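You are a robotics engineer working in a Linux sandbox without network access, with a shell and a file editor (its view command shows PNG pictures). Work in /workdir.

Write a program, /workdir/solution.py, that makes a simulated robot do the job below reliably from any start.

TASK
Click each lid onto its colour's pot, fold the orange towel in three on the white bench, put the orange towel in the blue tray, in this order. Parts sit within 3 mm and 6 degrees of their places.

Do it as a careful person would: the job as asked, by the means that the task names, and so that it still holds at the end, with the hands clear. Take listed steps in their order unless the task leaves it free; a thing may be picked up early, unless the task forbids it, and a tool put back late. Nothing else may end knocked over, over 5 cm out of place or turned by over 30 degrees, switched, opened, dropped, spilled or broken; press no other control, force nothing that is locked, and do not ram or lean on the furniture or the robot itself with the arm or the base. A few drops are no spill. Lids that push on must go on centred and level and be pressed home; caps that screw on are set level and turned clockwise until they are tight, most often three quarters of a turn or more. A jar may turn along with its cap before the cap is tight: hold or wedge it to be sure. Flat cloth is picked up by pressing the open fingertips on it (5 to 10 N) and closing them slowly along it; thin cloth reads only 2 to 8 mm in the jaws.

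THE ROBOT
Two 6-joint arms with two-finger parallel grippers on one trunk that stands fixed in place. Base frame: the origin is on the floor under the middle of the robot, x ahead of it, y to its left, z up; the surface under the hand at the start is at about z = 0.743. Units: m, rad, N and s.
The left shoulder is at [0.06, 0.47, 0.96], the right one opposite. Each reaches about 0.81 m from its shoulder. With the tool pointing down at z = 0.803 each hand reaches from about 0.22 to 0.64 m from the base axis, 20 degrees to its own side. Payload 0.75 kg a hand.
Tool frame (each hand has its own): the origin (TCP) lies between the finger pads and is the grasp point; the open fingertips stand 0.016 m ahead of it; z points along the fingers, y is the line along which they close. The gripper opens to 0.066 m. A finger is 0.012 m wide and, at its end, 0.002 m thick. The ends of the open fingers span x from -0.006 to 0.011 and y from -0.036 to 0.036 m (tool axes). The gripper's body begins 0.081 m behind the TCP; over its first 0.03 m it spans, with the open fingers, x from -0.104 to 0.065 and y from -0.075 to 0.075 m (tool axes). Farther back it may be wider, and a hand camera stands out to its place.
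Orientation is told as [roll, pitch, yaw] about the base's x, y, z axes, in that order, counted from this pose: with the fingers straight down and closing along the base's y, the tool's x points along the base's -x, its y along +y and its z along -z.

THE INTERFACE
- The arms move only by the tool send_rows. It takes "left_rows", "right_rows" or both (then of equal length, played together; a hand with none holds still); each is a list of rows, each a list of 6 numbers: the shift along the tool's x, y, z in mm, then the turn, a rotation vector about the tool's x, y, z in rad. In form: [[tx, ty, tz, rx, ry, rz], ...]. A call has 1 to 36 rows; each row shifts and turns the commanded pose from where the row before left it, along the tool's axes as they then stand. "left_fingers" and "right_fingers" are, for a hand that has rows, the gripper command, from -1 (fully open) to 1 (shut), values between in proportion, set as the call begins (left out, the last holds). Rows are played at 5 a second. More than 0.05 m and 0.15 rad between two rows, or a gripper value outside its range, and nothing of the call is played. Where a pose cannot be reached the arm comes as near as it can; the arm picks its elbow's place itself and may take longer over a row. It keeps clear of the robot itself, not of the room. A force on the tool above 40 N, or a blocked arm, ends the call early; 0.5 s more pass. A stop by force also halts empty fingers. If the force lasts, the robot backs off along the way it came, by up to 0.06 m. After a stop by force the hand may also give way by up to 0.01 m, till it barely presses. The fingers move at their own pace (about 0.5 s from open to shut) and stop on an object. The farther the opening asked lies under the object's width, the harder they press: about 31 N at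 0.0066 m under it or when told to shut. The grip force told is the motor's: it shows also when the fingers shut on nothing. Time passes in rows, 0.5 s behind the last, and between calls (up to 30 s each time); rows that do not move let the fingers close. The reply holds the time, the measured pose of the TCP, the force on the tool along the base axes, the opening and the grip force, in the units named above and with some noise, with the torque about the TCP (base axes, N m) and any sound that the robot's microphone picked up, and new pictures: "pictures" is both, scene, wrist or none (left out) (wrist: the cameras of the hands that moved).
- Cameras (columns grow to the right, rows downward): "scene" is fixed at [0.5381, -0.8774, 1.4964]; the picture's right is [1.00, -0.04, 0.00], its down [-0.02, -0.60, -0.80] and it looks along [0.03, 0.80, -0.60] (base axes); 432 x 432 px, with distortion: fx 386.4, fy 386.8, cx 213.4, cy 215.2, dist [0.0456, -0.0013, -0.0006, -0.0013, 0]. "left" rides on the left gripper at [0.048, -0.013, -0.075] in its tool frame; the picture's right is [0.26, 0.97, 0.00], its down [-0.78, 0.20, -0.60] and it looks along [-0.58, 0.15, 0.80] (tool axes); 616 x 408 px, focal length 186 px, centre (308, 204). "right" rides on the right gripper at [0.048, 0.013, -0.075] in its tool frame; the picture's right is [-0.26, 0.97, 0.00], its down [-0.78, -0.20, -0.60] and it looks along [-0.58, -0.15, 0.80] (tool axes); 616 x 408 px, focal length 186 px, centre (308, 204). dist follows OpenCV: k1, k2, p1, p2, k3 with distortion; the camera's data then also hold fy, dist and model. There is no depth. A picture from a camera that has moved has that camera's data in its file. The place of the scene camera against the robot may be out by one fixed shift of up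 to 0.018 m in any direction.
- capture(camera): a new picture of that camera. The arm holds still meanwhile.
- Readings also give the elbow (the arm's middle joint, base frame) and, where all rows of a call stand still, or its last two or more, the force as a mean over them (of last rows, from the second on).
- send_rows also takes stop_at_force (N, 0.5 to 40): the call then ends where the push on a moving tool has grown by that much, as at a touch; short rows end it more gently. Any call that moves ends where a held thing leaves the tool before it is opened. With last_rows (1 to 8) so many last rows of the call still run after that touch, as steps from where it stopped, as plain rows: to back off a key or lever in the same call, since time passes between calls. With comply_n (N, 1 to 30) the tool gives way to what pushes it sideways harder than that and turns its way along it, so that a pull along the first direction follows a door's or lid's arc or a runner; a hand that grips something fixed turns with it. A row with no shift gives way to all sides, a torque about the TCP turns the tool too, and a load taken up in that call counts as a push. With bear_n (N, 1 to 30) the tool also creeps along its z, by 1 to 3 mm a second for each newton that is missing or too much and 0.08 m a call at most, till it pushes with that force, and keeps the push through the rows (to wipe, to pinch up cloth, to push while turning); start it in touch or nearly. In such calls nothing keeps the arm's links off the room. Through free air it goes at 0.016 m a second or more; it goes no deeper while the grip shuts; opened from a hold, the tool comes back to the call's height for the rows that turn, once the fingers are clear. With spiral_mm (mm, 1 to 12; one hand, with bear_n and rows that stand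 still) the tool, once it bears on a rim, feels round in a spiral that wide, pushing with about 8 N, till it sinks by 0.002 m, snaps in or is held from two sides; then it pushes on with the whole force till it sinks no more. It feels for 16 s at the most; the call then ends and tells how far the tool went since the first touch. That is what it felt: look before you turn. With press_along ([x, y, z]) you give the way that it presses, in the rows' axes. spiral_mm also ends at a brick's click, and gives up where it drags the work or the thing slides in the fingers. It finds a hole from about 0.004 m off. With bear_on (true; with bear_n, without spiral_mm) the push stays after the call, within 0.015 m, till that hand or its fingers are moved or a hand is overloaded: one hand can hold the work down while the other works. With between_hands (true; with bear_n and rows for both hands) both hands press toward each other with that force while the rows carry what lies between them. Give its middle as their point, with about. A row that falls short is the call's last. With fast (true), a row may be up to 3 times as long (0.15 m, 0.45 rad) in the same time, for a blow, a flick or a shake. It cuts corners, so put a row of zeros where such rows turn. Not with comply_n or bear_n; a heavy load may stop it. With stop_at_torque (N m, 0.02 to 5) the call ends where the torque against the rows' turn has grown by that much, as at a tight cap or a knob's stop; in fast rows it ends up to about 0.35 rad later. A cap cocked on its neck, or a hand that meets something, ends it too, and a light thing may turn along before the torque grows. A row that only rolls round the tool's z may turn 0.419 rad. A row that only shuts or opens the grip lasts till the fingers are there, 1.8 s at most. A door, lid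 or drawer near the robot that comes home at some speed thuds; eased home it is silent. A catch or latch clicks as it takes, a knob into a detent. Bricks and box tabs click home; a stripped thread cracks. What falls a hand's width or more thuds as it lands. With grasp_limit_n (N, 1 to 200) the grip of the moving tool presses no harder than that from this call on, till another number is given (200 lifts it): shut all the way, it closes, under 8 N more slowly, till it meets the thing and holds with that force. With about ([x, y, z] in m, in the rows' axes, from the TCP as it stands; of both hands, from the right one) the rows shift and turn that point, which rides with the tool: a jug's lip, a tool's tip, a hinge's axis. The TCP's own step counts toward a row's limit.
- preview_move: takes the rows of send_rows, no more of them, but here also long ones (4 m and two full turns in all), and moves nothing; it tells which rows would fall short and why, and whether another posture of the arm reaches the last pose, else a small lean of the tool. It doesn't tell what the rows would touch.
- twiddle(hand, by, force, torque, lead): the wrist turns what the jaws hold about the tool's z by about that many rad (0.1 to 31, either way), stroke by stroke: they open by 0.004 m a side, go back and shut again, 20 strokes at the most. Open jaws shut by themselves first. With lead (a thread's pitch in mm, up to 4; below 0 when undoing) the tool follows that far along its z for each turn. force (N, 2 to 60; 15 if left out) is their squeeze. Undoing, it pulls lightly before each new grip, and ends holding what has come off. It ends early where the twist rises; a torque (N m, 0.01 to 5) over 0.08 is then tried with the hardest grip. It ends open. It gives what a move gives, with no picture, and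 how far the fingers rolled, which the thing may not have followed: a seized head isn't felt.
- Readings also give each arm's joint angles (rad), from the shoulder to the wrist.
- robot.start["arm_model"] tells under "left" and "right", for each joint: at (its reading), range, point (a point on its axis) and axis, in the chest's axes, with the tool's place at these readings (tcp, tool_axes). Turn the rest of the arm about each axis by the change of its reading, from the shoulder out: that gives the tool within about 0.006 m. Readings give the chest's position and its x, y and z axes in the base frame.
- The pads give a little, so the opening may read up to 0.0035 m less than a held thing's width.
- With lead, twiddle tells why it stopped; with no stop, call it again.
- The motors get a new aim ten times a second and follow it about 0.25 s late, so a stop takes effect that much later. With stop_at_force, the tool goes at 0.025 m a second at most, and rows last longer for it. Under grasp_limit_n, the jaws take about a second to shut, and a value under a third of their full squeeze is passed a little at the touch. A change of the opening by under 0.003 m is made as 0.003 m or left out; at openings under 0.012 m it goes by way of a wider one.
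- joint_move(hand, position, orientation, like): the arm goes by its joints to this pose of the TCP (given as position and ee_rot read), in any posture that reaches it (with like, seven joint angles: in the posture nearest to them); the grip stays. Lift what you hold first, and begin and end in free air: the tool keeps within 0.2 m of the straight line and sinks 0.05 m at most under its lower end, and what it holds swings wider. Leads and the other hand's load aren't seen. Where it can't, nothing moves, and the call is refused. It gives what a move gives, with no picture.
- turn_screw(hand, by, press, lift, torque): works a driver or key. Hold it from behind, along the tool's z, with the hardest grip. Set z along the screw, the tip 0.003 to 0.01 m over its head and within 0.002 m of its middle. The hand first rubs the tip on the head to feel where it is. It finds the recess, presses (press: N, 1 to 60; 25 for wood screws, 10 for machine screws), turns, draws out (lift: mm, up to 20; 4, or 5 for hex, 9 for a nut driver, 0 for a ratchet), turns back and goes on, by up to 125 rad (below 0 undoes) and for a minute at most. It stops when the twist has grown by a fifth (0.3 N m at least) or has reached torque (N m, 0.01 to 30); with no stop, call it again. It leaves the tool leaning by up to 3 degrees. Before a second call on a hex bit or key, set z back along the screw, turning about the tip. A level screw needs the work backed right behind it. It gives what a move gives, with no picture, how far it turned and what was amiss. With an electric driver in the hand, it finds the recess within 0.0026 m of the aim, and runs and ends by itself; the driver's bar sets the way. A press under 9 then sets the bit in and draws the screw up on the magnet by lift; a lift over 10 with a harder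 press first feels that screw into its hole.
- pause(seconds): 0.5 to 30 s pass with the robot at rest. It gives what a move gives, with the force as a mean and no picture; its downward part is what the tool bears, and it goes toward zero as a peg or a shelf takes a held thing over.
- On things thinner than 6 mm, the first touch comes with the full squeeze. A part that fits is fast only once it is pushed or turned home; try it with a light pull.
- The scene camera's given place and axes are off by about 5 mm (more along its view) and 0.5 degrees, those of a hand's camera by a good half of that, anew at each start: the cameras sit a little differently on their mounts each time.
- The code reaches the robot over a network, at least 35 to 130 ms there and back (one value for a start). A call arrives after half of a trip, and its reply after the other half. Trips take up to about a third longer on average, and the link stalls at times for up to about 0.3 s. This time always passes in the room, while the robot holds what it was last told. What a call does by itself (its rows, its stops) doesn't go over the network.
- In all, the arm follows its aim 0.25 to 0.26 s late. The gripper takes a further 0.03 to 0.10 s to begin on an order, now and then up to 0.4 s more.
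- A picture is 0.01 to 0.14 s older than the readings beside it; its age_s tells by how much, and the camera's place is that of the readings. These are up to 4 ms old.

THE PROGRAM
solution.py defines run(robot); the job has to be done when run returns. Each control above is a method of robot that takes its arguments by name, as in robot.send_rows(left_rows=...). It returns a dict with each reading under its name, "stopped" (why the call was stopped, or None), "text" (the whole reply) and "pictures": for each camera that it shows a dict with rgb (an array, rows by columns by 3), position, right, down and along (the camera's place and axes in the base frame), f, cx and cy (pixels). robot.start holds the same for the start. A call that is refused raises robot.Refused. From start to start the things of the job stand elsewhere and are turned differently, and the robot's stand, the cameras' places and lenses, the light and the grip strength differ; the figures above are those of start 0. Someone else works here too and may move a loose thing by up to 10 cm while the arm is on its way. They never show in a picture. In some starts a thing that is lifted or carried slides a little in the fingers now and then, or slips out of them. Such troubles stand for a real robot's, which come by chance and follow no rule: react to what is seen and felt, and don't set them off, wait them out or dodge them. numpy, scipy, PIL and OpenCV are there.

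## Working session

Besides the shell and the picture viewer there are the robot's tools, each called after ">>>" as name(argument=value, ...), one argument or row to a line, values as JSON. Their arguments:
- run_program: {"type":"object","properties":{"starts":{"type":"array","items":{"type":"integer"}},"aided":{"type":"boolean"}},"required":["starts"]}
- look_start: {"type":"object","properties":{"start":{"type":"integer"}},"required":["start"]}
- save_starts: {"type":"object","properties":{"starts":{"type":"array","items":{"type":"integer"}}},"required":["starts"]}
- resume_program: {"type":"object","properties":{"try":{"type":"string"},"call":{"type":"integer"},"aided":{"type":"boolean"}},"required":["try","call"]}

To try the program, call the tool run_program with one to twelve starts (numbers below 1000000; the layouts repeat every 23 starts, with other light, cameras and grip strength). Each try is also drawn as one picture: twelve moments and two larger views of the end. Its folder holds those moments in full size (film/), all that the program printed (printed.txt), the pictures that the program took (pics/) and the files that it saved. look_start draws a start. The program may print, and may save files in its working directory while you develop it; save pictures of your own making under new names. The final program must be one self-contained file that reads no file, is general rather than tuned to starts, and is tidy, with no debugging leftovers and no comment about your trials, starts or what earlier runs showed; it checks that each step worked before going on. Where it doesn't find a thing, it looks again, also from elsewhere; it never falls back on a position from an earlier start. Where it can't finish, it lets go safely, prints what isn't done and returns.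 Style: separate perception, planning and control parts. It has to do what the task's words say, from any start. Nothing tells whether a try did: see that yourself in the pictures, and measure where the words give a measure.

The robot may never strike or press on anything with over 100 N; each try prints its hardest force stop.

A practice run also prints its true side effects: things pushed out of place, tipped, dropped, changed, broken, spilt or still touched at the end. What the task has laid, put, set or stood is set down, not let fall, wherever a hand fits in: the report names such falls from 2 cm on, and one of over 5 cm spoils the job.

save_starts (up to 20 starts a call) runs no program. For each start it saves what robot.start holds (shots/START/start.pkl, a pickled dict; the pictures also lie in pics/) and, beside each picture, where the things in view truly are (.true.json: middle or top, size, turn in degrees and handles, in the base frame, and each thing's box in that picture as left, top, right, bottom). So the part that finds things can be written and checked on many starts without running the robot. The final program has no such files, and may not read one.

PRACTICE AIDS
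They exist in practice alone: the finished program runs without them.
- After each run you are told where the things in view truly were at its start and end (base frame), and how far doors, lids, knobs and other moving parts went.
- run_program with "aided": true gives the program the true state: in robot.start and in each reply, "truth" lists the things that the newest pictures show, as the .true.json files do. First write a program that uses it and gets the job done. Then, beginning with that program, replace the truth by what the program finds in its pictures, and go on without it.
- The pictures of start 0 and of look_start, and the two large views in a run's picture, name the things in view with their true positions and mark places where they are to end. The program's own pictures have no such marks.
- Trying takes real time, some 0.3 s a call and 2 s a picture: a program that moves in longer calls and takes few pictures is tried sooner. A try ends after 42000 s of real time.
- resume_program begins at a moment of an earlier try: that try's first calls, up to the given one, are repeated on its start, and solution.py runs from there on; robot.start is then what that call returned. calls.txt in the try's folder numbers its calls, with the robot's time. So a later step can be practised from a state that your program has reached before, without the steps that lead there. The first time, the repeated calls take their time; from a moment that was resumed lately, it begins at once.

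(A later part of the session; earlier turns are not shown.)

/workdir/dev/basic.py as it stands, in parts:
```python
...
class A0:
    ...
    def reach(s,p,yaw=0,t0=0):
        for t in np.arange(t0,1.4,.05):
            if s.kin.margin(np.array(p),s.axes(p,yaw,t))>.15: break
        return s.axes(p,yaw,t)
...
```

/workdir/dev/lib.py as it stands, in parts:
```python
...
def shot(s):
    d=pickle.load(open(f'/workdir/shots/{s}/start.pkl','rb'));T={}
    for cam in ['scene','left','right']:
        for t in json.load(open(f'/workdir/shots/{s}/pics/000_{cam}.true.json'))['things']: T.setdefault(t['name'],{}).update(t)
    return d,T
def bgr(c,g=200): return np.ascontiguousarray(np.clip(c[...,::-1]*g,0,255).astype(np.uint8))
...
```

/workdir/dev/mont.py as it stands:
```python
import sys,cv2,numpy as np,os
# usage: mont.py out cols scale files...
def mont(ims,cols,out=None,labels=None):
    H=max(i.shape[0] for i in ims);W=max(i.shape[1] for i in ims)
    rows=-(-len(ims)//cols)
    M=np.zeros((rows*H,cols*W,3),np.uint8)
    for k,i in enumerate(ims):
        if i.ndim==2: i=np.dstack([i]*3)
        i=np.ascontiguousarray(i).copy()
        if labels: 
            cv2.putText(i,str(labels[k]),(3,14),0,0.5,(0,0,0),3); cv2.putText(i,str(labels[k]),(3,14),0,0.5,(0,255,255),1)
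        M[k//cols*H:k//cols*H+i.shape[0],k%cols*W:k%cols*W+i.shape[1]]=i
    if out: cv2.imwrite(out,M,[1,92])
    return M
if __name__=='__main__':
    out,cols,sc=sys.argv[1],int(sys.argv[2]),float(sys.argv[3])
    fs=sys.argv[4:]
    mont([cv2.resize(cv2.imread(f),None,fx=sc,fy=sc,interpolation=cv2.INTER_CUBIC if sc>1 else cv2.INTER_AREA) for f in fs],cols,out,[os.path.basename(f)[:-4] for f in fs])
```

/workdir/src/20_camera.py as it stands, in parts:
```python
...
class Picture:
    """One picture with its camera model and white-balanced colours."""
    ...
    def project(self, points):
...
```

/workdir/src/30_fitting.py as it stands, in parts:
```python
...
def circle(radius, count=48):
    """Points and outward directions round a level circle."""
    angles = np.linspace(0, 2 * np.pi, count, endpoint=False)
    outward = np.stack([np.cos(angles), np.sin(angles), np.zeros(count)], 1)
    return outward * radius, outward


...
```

View /workdir/runs/013_start2/film.png

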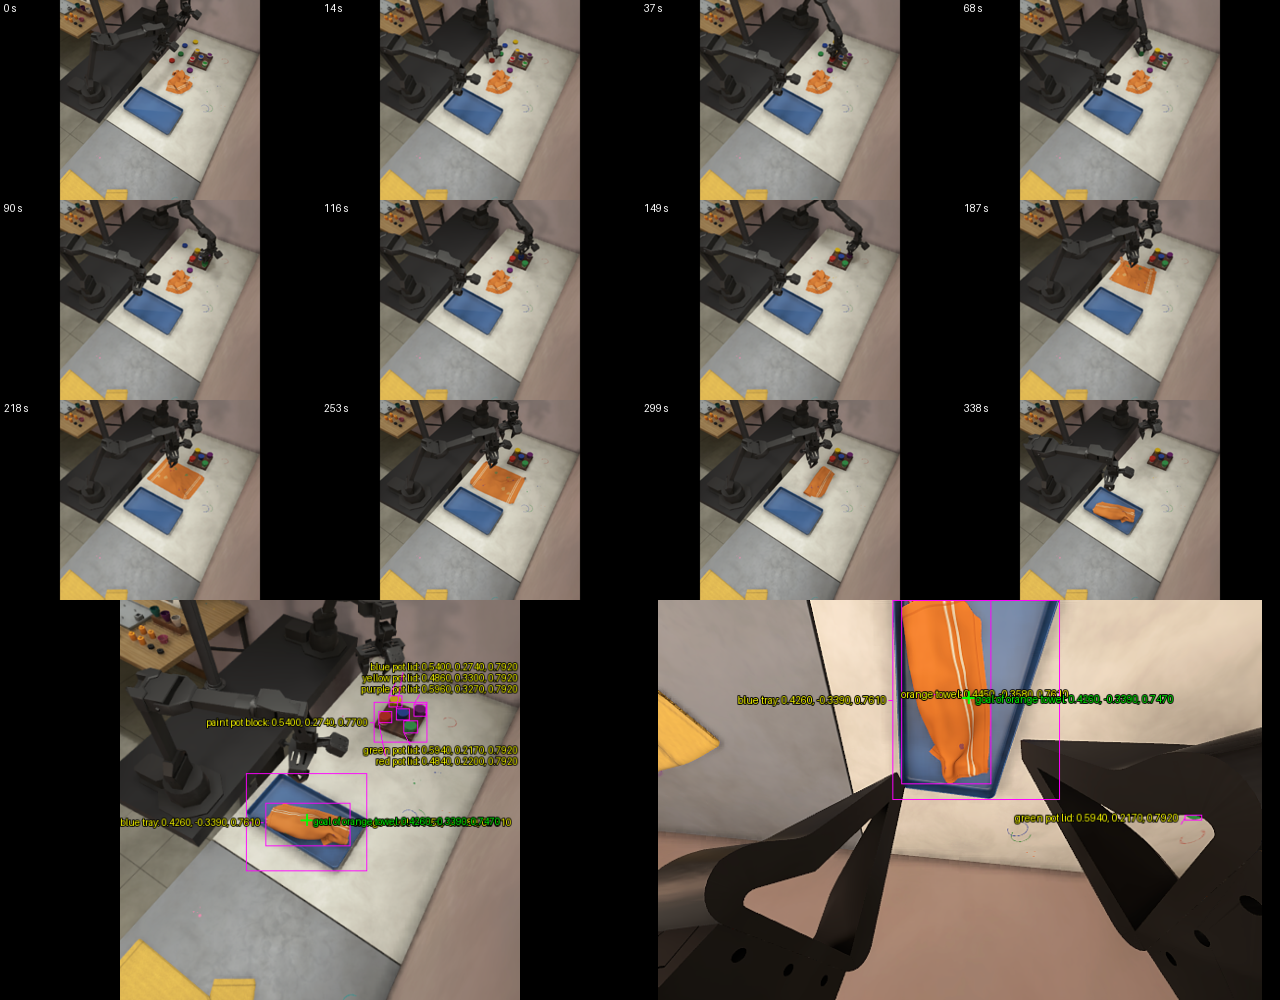

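```bash
cd /workdir
sed -n 60,90p src/45_survey.py; grep -n "^def \|^class " src/30_fitting.py src/40_things.py; sed -n '/^def spot_tray/,/^def block_shape/p' src/40_things.py | head -50; sed -n '/^def rectangle/,/^$/p;/^def circle/,/^$/p' src/30_fitting.py src/40_things.py; sed -n 1,100p src/70_lids.py
```

```text
    def aim(self, picture):
        picture.position, picture.axes = picture.mounting(self[picture.camera])

    def sight(self, name, picture, fit, loose=True):
        """Takes in a thing's fitted pose. A loose thing may have been nudged, or moved right away."""
        seen = Pose(picture.position, picture.axes).relative(fit)

        def misfit(values):
            pose = picture.mounting(values[4:]).carry(seen)
            return np.r_[pose.position - at_height(values, values[3]), turn_vector(pose.axes @ turn_z(-values[2]))]

        place = np.r_[fit.position[:2], heading(fit.axes[:, 0])]
        noise = 4 * fit.covariance + np.diag(np.square([0.0012] * 3 + [0.005] * 3))
        names = [name, "height", picture.camera]
        if name in self and loose:
            self.covariance[self.slots[name], self.slots[name]] += np.square([0.003, 0.003, 0.015])
        if name not in self or not self.update(names, misfit, noise, 6.0) and loose:
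            self.assume(name, place, [0.1, 0.1, 0.5])
            self.update(names, misfit, noise, 6.0)
        self.aim(picture)
        fit.position, fit.axes = Pose(picture.position, picture.axes).carry(seen)


def derivative(function, values, step=1e-5):
    here = function(values)
    return np.column_stack([(function(values + step * e) - here) / step for e in np.eye(len(values))])


src/30_fitting.py:12:class Contour:
src/30_fitting.py:24:class Fit(Pose):
src/30_fitting.py:30:def peak_of(response, steps):
src/30_fitting.py:40:def step_detector(picture, channel, least, hidden=None):
src/30_fitting.py:59:def ridge_detector(channel, hidden, width, least):
src/30_fitting.py:74:def match_contour(picture, contour, pose, reach):
src/30_fitting.py:87:def search_reaches(picture, guess, doubt):
src/30_fitting.py:92:def fit_outline(picture, shape, guess, spread, reaches, least_support):
src/30_fitting.py:122:def circle(radius, count=48):
src/30_fitting.py:129:def ring(centre, radius, detect):
src/30_fitting.py:134:def rectangle(half, count=24, corner=0.02):
src/30_fitting.py:144:def prism_contour(base, height, viewpoint, detect, foot_inset=0.0):
src/40_things.py:13:def mounted_picture(picture, tool, opening):
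src/40_things.py:26:def finger_mask(picture, tool, opening):
src/40_things.py:35:def lid_mask(picture, lid, margin):
src/40_things.py:42:def spot_bench(picture):
src/40_things.py:61:def fit_bench(picture, guess, doubt):
src/40_things.py:69:def spot_tray(picture, bench_z):
src/40_things.py:80:def fit_tray(picture, guess, doubt):
src/40_things.py:87:def spot_block(picture, bench_z):
src/40_things.py:105:def fit_block(picture, guess, doubt, lids, spread=LOOSE):
src/40_things.py:132:def pot_colours(picture, block):
src/40_things.py:140:def shows_rim(picture, block, pot):
src/40_things.py:149:def assign_pots(picture, block):
src/40_things.py:156:def spot_lid(picture, bench_z, name, block):
src/40_things.py:175:def hides(picture, block, point):
src/40_things.py:187:def clutter_under_fingers(picture, tool):
src/40_things.py:194:def fit_lid(picture, name, guess, doubt, spread=LEVEL):
def spot_tray(picture, bench_z):
    """A rough pose of the tray, if the picture shows nearly all of it."""
    view = TopView(picture, bench_z + TRAY_HEIGHT / 2, cell=0.003)
    blue = morph(has_hue(view.colour, "blue", 0.35, 0.3), cv2.MORPH_OPEN, 2)
    for region in regions(blue, 2 * TRAY_HALF.prod() / view.cell ** 2):
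        centre, sides, angle = cv2.minAreaRect(view.grid[region].astype(np.float32))
        if np.allclose(sorted(sides), 2 * TRAY_HALF[::-1], atol=0.07):
            return Pose(at_height(centre, bench_z), turn_z(wrap(np.radians(angle + 90 * (sides[0] < sides[1])), np.pi)))
    return None


def fit_tray(picture, guess, doubt):
    detect = step_detector(picture, np.clip(purity(picture.colour, "blue"), 0.1, 0.28), 0.08)
    base = rectangle(TRAY_HALF)
    return fit_outline(picture, lambda viewpoint: [prism_contour(base, TRAY_HEIGHT, viewpoint, detect, TRAY_FOOT_INSET)],
                       guess, LOOSE, search_reaches(picture, guess, doubt), 40)


def spot_block(picture, bench_z):
    """A rough pose of the block: the five colours in the pots' pattern, on dark wood."""
    view = TopView(picture, bench_z + POT_HEIGHT - 0.008, cell=0.004)
    layers = np.stack([cv2.blur((has_hue(view.colour, name, 0.42, 0.28) & view.seen).astype(np.float32), (7, 7))
                       for name in LID_COLOURS], -1)
    layers = np.maximum(np.sqrt(np.abs(layers)), 0.3 * ~view.seen[..., None])
    wood = cv2.blur(((view.colour.max(-1) < 0.6) & view.seen).astype(np.float32), (35, 35))
    best = (0.0, None)
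    for yaw in np.radians(np.arange(0, 90, 5)):
        shifts = np.round(POT_SPOTS @ turn_z(yaw).T / view.cell).astype(int)
        at_spots = np.stack([np.roll(layers, -shift[1::-1], (0, 1)) for shift in shifts])
        score = np.minimum(at_spots.max(0).mean(-1), at_spots.max(-1).mean(0)) * np.minimum(0.5 + 2 * wood, 1)
        if score.max() > best[0]:
            centre = view.grid[np.unravel_index(score.argmax(), score.shape)]
            best = (score.max(), Pose(at_height(centre, bench_z), turn_z(yaw)))
    return best[1] if best[0] > 0.47 else None


def fit_block(picture, guess, doubt, lids, spread=LOOSE):
    """The block by its outline and, for each pot, its white rim or the top of the lid named in `lids`."""
    value = picture.colour.min(-1)
    vivid = morph(np.ptp(picture.colour, axis=-1) > 0.3, cv2.MORPH_DILATE, 3)
    edge = step_detector(picture, -np.minimum(value, 0.7), 0.1, vivid)
    mouth = step_detector(picture, -np.minimum(value, 0.7), 0.1)
    rim = ridge_detector(value, picture.hidden, POT_RIM_WIDTH, 0.07)
    tops = {pot: step_detector(picture, purity(picture.colour, name), 0.1) for pot, name in lids.items()}

    def pot_contour(pot, viewpoint):
        spot = POT_SPOTS[pot]
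        if pot in tops:
            top = ring(at_height(spot, SEATED_LID_TOP), LID_RADIUS - 0.0004, tops[pot])
            return top.part(np.sum((viewpoint - top.points) * top.outward, 1) < 0)
def circle(radius, count=48):
    """Points and outward directions round a level circle."""
    angles = np.linspace(0, 2 * np.pi, count, endpoint=False)
    outward = np.stack([np.cos(angles), np.sin(angles), np.zeros(count)], 1)
    return outward * radius, outward

def rectangle(half, count=24, corner=0.02):
    """Points and outward directions along the sides of a level rectangle, without its corners."""
    points, outward = [], []
    for normal in ([1, 0, 0], [0, 1, 0], [-1, 0, 0], [0, -1, 0]):
        along = np.cross(UP, normal) * (at_height(half, 0) - corner)
        points.append(at_height(half, 0) * normal + np.linspace(-1, 1, count)[:, None] * along)
        outward.append(np.tile(np.array(normal, float), (count, 1)))
    return np.concatenate(points), np.concatenate(outward)

# ======================================================================================
# Control: the lids
# ======================================================================================

class LidJob:
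    """Clicks each lid onto the pot of its colour.

    A lid fits more closely than the arm can aim. So it is hooked on: tipped with its near side low, slid
    forward till that side meets the pot, which centres it, and then levelled and pushed down.
    """

    GRIP_HEIGHT, TIPPED, EASY_REACH = 0.0045, 0.2, 0.675
    HOOK = ((-0.007, 0.011, TIPPED), (-0.007, -0.0015, TIPPED), (0.0015, -0.003, 0.15), (0.0015, -0.005, 0.0),
            (0.0, -0.009, 0.0))

    def __init__(self, lookout):
        self.lookout, self.rig, self.survey, self.arm = lookout, lookout.rig, lookout.survey, lookout.rig.left
        self.pots, self.places = {}, {}
        self.on, self.clicked = set(), set()
        self.tilt, self.drawn = 0.0, np.zeros(3)

    def run(self):
        self.find_block()
        for _ in range(4):
            for name in self.waiting():
                if np.linalg.norm(self.reach_to(name)) > self.EASY_REACH and name not in self.on:
                    self.draw_block_near(name)
                self.cap(name)
            self.find_block()
            if not self.waiting():
                break
        self.push_block_back()
        if self.waiting():
            raise Unfinished("these lids are not clicked on: " + ", ".join(self.waiting()))

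    def reach_to(self, name):
        return at_height(self.rim(name) - self.arm.kinematics.shoulder, 0)

    def waiting(self):
        """The colours that are still to be done, the nearest pot first."""
        return sorted(set(LID_COLOURS) - self.clicked, key=lambda name: np.linalg.norm(self.reach_to(name)))

    def draw_block_near(self, name):
        """Takes an open pot and slides the block by it till the farthest pot is within easy reach."""
        arm, reach = self.arm, self.reach_to(self.waiting()[-1])
        shift = unit(reach) * (self.EASY_REACH - 0.02) - reach
        tool = self.hover(name, plan_tilt(self.survey, arm.kinematics, [self.rim(name), self.rim(name) + shift]),
                          opening=FULL_OPENING)
        block = self.track_block(self.lookout.look(arm))
        if not block:
            return self.find_block()
        tool = tool.shifted(self.rim(name, block) - tool.place([0.006, 0, 0.001]))
        self.rig.settle(arm, tool.raised(0.02), 0.002)
        self.rig.go(arm, tool, free=False)
        self.rig.grip([arm], 0.0)
        self.rig.go(arm, tool.shifted(shift), speed=0.06, free=False)
        self.release()
        self.find_block()
        self.drawn = self.drawn + at_height(self.survey.pose("block").position - block.position, 0)

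    def push_block_back(self):
        """Pushes the block back to where it stood, with the half-open fingers against its middle pot."""
        arm = self.arm
        for _ in range(3):
            if np.linalg.norm(self.drawn) < 0.025:
                return
            block, way = self.survey.pose("block"), -unit(self.drawn)
            middle = block.position + UP * 0.035
            first, last = plan_push(self.survey, arm.kinematics, [middle - 0.03 * way, middle - 0.025 * way - self.drawn])
            self.rig.travel({arm: first.raised(0.05)}, opening=0.028)
            self.rig.settle(arm, first.raised(0.025), 0.002)
            self.rig.go(arm, first, last, speed=0.05, free=False)
            self.rig.go(arm, arm.pose.shifted(-0.004 * way), arm.pose.shifted(0.04 * UP - 0.015 * way))
            self.find_block()
            self.drawn = self.drawn + at_height(self.survey.pose("block").position - block.position, 0)

    def release(self):
        self.rig.go(self.arm, self.arm.pose, free=False)
        self.rig.grip([self.arm], FULL_OPENING)
        self.rig.go(self.arm, self.arm.goal.raised(0.04))

    def cap(self, name):
        self.rig.clicks = 0
        if (self.lift_off(name) or self.pick(name)) and not self.put_on(name) and self.arm.holds_lid:
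            self.put_back(name)
        for _ in range(2):
            if name in self.on and not self.rig.clicks:
                self.press(name)
        if name in self.on and self.rig.clicks:
            self.clicked.add(name)

    def rim(self, name, block=None):
        return (block or self.survey.pose("block")).place(at_height(POT_SPOTS[self.pots[name]], POT_HEIGHT))

    def note_lids(self, picture):
        """Remembers where the picture shows loose lids."""
        block = self.survey.pose("block") if "block" in self.survey else spot_block(picture, self.survey.bench_z)
        places = {name: spot_lid(picture, self.survey.bench_z, name, block) for name in set(LID_COLOURS) - self.on}
        self.places.update({name: place for name, place in places.items() if place is not None})
```

```bash
cd /workdir && sed -n 100,245p src/70_lids.py
```

```text
    def find_block(self):
        for picture in self.lookout.pictures(self.arm):
            self.note_lids(picture)
            guess = spot_block(picture, self.survey.bench_z)
            if guess and self.identify_block(self.lookout.look_around(self.arm, guess.position, 0.11)):
                return
        raise Unfinished("the pots were not found")

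    def identify_block(self, picture):
        guess = spot_block(picture, self.survey.bench_z)
        pots = guess and assign_pots(picture, guess)
        fit = pots and fit_block(picture, guess, 0.012, {pots[name]: name for name in self.on})
        if fit:
            self.pots = pots
            self.rig.sight("block", picture, fit)
            self.on -= {name for name in self.on if shows_rim(picture, fit, pots[name])}
            self.clicked &= self.on
        return bool(fit)

    def track_block(self, picture):
        """The block in a close picture, if it still stands about where it stood."""
        lids = {self.pots[name]: name for name in self.on}
        fits = [fit_block(picture, self.survey.pose("block").shifted(shift), 0.006, lids, LEVEL)
                for shift in [np.zeros(3), *circle(0.006, 6)[0]]]
        return self.rig.sight("block", picture, cheapest((-fit.support.sum(), fit) for fit in fits if fit)[1])

    def find_lid(self, name):
        if name not in self.places:
            for picture in self.lookout.pictures(self.arm):
                self.note_lids(picture)
                if name in self.places:
                    break
        return self.places.pop(name, None)

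    def pick(self, name):
        arm = self.arm
        for _ in range(4):
            place = self.find_lid(name)
            if place is None:
                return False
            self.tilt = plan_tilt(self.survey, arm.kinematics, [place, self.rim(name)], self.TIPPED)
            tool = easiest_yaw(self.survey, arm.kinematics, place, self.tilt)[1]
            self.rig.travel({arm: tool.shifted(0.04 * UP - 0.025 * tool.axes[:, 2])}, opening=FULL_OPENING)
            picture = self.lookout.look(arm)
            seen = spot_lid(picture, self.survey.bench_z, name, self.survey.pose("block"))
            lid = seen is not None and fit_lid(picture, name, Pose(seen, np.eye(3)), 0.01)
            if seen is not None:
                self.places[name] = seen
            if lid and distance(seen, place) < 0.035 and self.grasp(lid, picture):
                return True
        return False

    def lift_off(self, name):
        """Takes up again a lid that lies on its pot without having clicked."""
        if name not in self.on:
            return False
        self.tilt = plan_tilt(self.survey, self.arm.kinematics, [self.rim(name)], self.TIPPED)
        self.hover(name, self.tilt, opening=FULL_OPENING)
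        picture = self.lookout.look(self.arm)
        guess = Pose(self.rim(name, self.track_block(picture)) - UP * 0.006, np.eye(3))
        lid = fit_lid(picture, name, guess, 0.012, PERCHED)
        self.on.discard(name)
        return bool(lid) and distance(lid.position, guess.position) < 0.02 and self.grasp(lid, picture)

    def grasp(self, lid, picture):
        arm = self.arm
        tool = easiest_yaw(self.survey, arm.kinematics, lid.position + UP * self.GRIP_HEIGHT, self.tilt,
                           hindrance=lambda option: 0.6 * clutter_under_fingers(picture, option))[1]
        self.rig.travel({arm: tool.raised(0.045)}, 0.05)
        self.rig.settle(arm, tool.raised(0.014), 0.002)
        self.rig.go(arm, tool, free=False)
        self.rig.grip([arm], 0.0)
        arm.load = tool.relative(Pose(lid.position, level_axes(tool)))
        if not arm.holds_lid:
            self.rig.grip([arm], FULL_OPENING)
            self.rig.go(arm, tool.raised(0.05))
        return arm.holds_lid

    def hover(self, name, tilt, **options):
        """Goes to where the camera sees a pot's mouth clear of the fingers; gives the pose for working on it."""
        tool = easiest_yaw(self.survey, self.arm.kinematics, self.rim(name), tilt, self.TIPPED)[1]
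        axes = tool.axes @ turn_y(-self.TIPPED)
        self.rig.travel({self.arm: Pose(tool.position + axes @ [-0.042, 0, -0.05], axes)}, 0.075, **options)
        return tool

    def put_back(self, name):
        tip = self.places[name] + UP * (self.GRIP_HEIGHT + 0.002)
        tool = easiest_yaw(self.survey, self.arm.kinematics, tip, self.tilt)[1]
        self.rig.travel({self.arm: tool}, 0.085, free=False)
        self.rig.grip([self.arm], FULL_OPENING)

    def put_on(self, name):
        arm = self.arm
        for _ in range(4):
            self.hover(name, self.tilt)
            if not arm.holds_lid:
                return False
            picture = self.rig.hand_picture(arm)
            lid = fit_lid(picture, name, arm.pose.carry(arm.load), 0.007, IN_HAND)
            if not lid or lid.axes[2, 2] < np.cos(2.2 * self.TIPPED):
                return False
            grasp = lid.relative(arm.pose)
            block = self.track_block(picture.hiding(lid_mask(picture, lid, 0.002)))
            if not block:
                self.find_block()
            elif self.hook(name, Pose(self.rim(name, block), level_axes(arm.pose)), grasp):
                return True
        return False

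    def hook(self, name, rim, grasp):
        """Sets the held lid over the rim and lets go of it; False, still holding it, if it doesn't go on."""
        arm = self.arm
        path = [rim.carry(Pose(np.array([ahead, 0, up]), turn_y(-tipped))).carry(grasp) for ahead, up, tipped in self.HOOK]
        self.rig.settle(arm, path[0])
        self.rig.go(arm, path[1].raised(-0.001), free=False)
        lag = 0.002 + np.clip(arm.pose.position[2] - path[1].position[2], 0, 0.004)
        self.rig.go(arm, *[pose.raised(-lag) for pose in path[1:]], speed=0.04, free=False)
        if not self.rig.clicks:
            self.rig.go(arm, arm.pose.raised(path[-1].position[2] - arm.pose.position[2] - 0.01), free=False)
        if not (self.rig.clicks or arm.holds_lid and arm.pose.position[2] < path[-1].position[2] + 0.0055):
            return False
        self.on.add(name)
        self.release()
        return True

    def press(self, name):
        """Presses on the lid's middle with the shut fingertips, ever harder, till it clicks."""
        arm = self.arm
        tool = self.hover(name, plan_tilt(self.survey, arm.kinematics, [self.rim(name)]), opening=0.02)
        block = self.track_block(self.lookout.look(arm))
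        if not block:
            return self.find_block()
        top = self.rim(name, block) + UP * (SEATED_LID_TOP - POT_HEIGHT)
        tool = tool.shifted(top - tool.place(FINGERTIP))
        self.rig.settle(arm, tool.raised(0.012), 0.002)
        self.rig.go(arm, tool, free=False)
        for force in (14, 22, 28, 33, 37, 40):
            if self.rig.clicks or np.linalg.norm(arm.force) > 35:
                break
            arm.push = -UP * force
            self.rig.go(arm, tool.raised(arm.pose.position[2] - tool.position[2] - 0.0005), free=False, rest=1)
        arm.push = np.zeros(3)
        self.rig.go(arm, tool.raised(0.04))
```

```bash
cd /workdir/dev && python - <<'E'
from lib import *
d,T=shot(22);ims=[]
for cam in('scene','right'):
    P=Picture(d['pictures'][cam]);im=cv2.resize(bgr(np.sqrt(P.colour),240),None,fx=1.5,fy=1.5)
    for x,z,c in((.16,.833,(0,0,255)),(.2,.833,(0,255,0)),(.16,.80,(255,0,0)),(.2,.748,(0,255,255))):
        for y in np.arange(-.4,.6,.03):
            p=(P.project(np.array([x,y,z]))+.5)*1.5
            if abs(p).max()<3000: cv2.circle(im,tuple(p.astype(int).tolist()),1,c,-1)
    ims.append(im[:612])
cv2.imwrite('../view/a.jpg',np.hstack(ims))
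E
```

```text
(no output)
```

View /workdir/view/a.jpg

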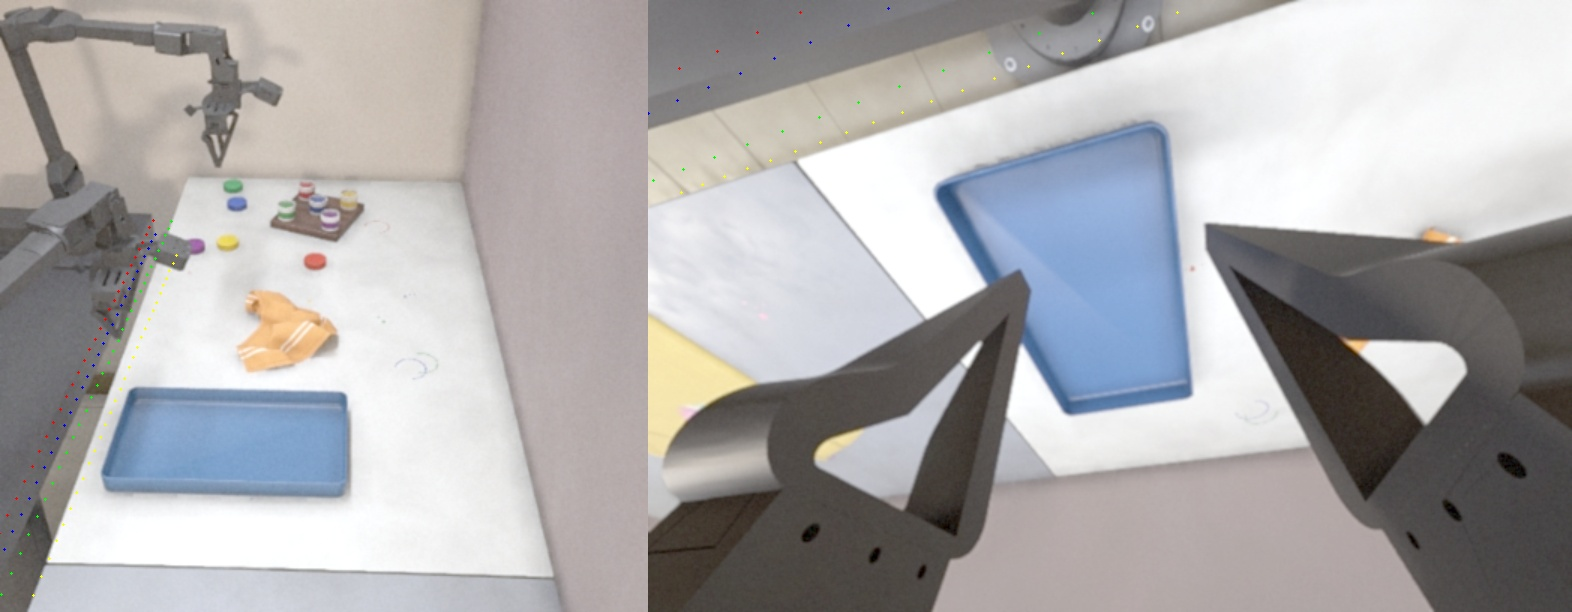

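```bash
cd /workdir && cat dev/ed.py
```

```text
def sub(f,a,b,n=1):
    f='/workdir/src/'+f if not f.startswith('/') else f
    import glob; f=glob.glob(f+'*')[0]
    s=open(f).read(); assert s.count(a)>=1 and (n==0 or s.count(a)==n),(f,a[:60],s.count(a)); open(f,'w').write(s.replace(a,b))
def cut(f,a,b,new):
    "replace from marker a up to (not including) marker b"
    import glob; f=glob.glob('/workdir/src/'+f+'*')[0]
    s=open(f).read(); i=s.index(a); j=s.index(b,i+1) if b else len(s); open(f,'w').write(s[:i]+new+s[j:])
```

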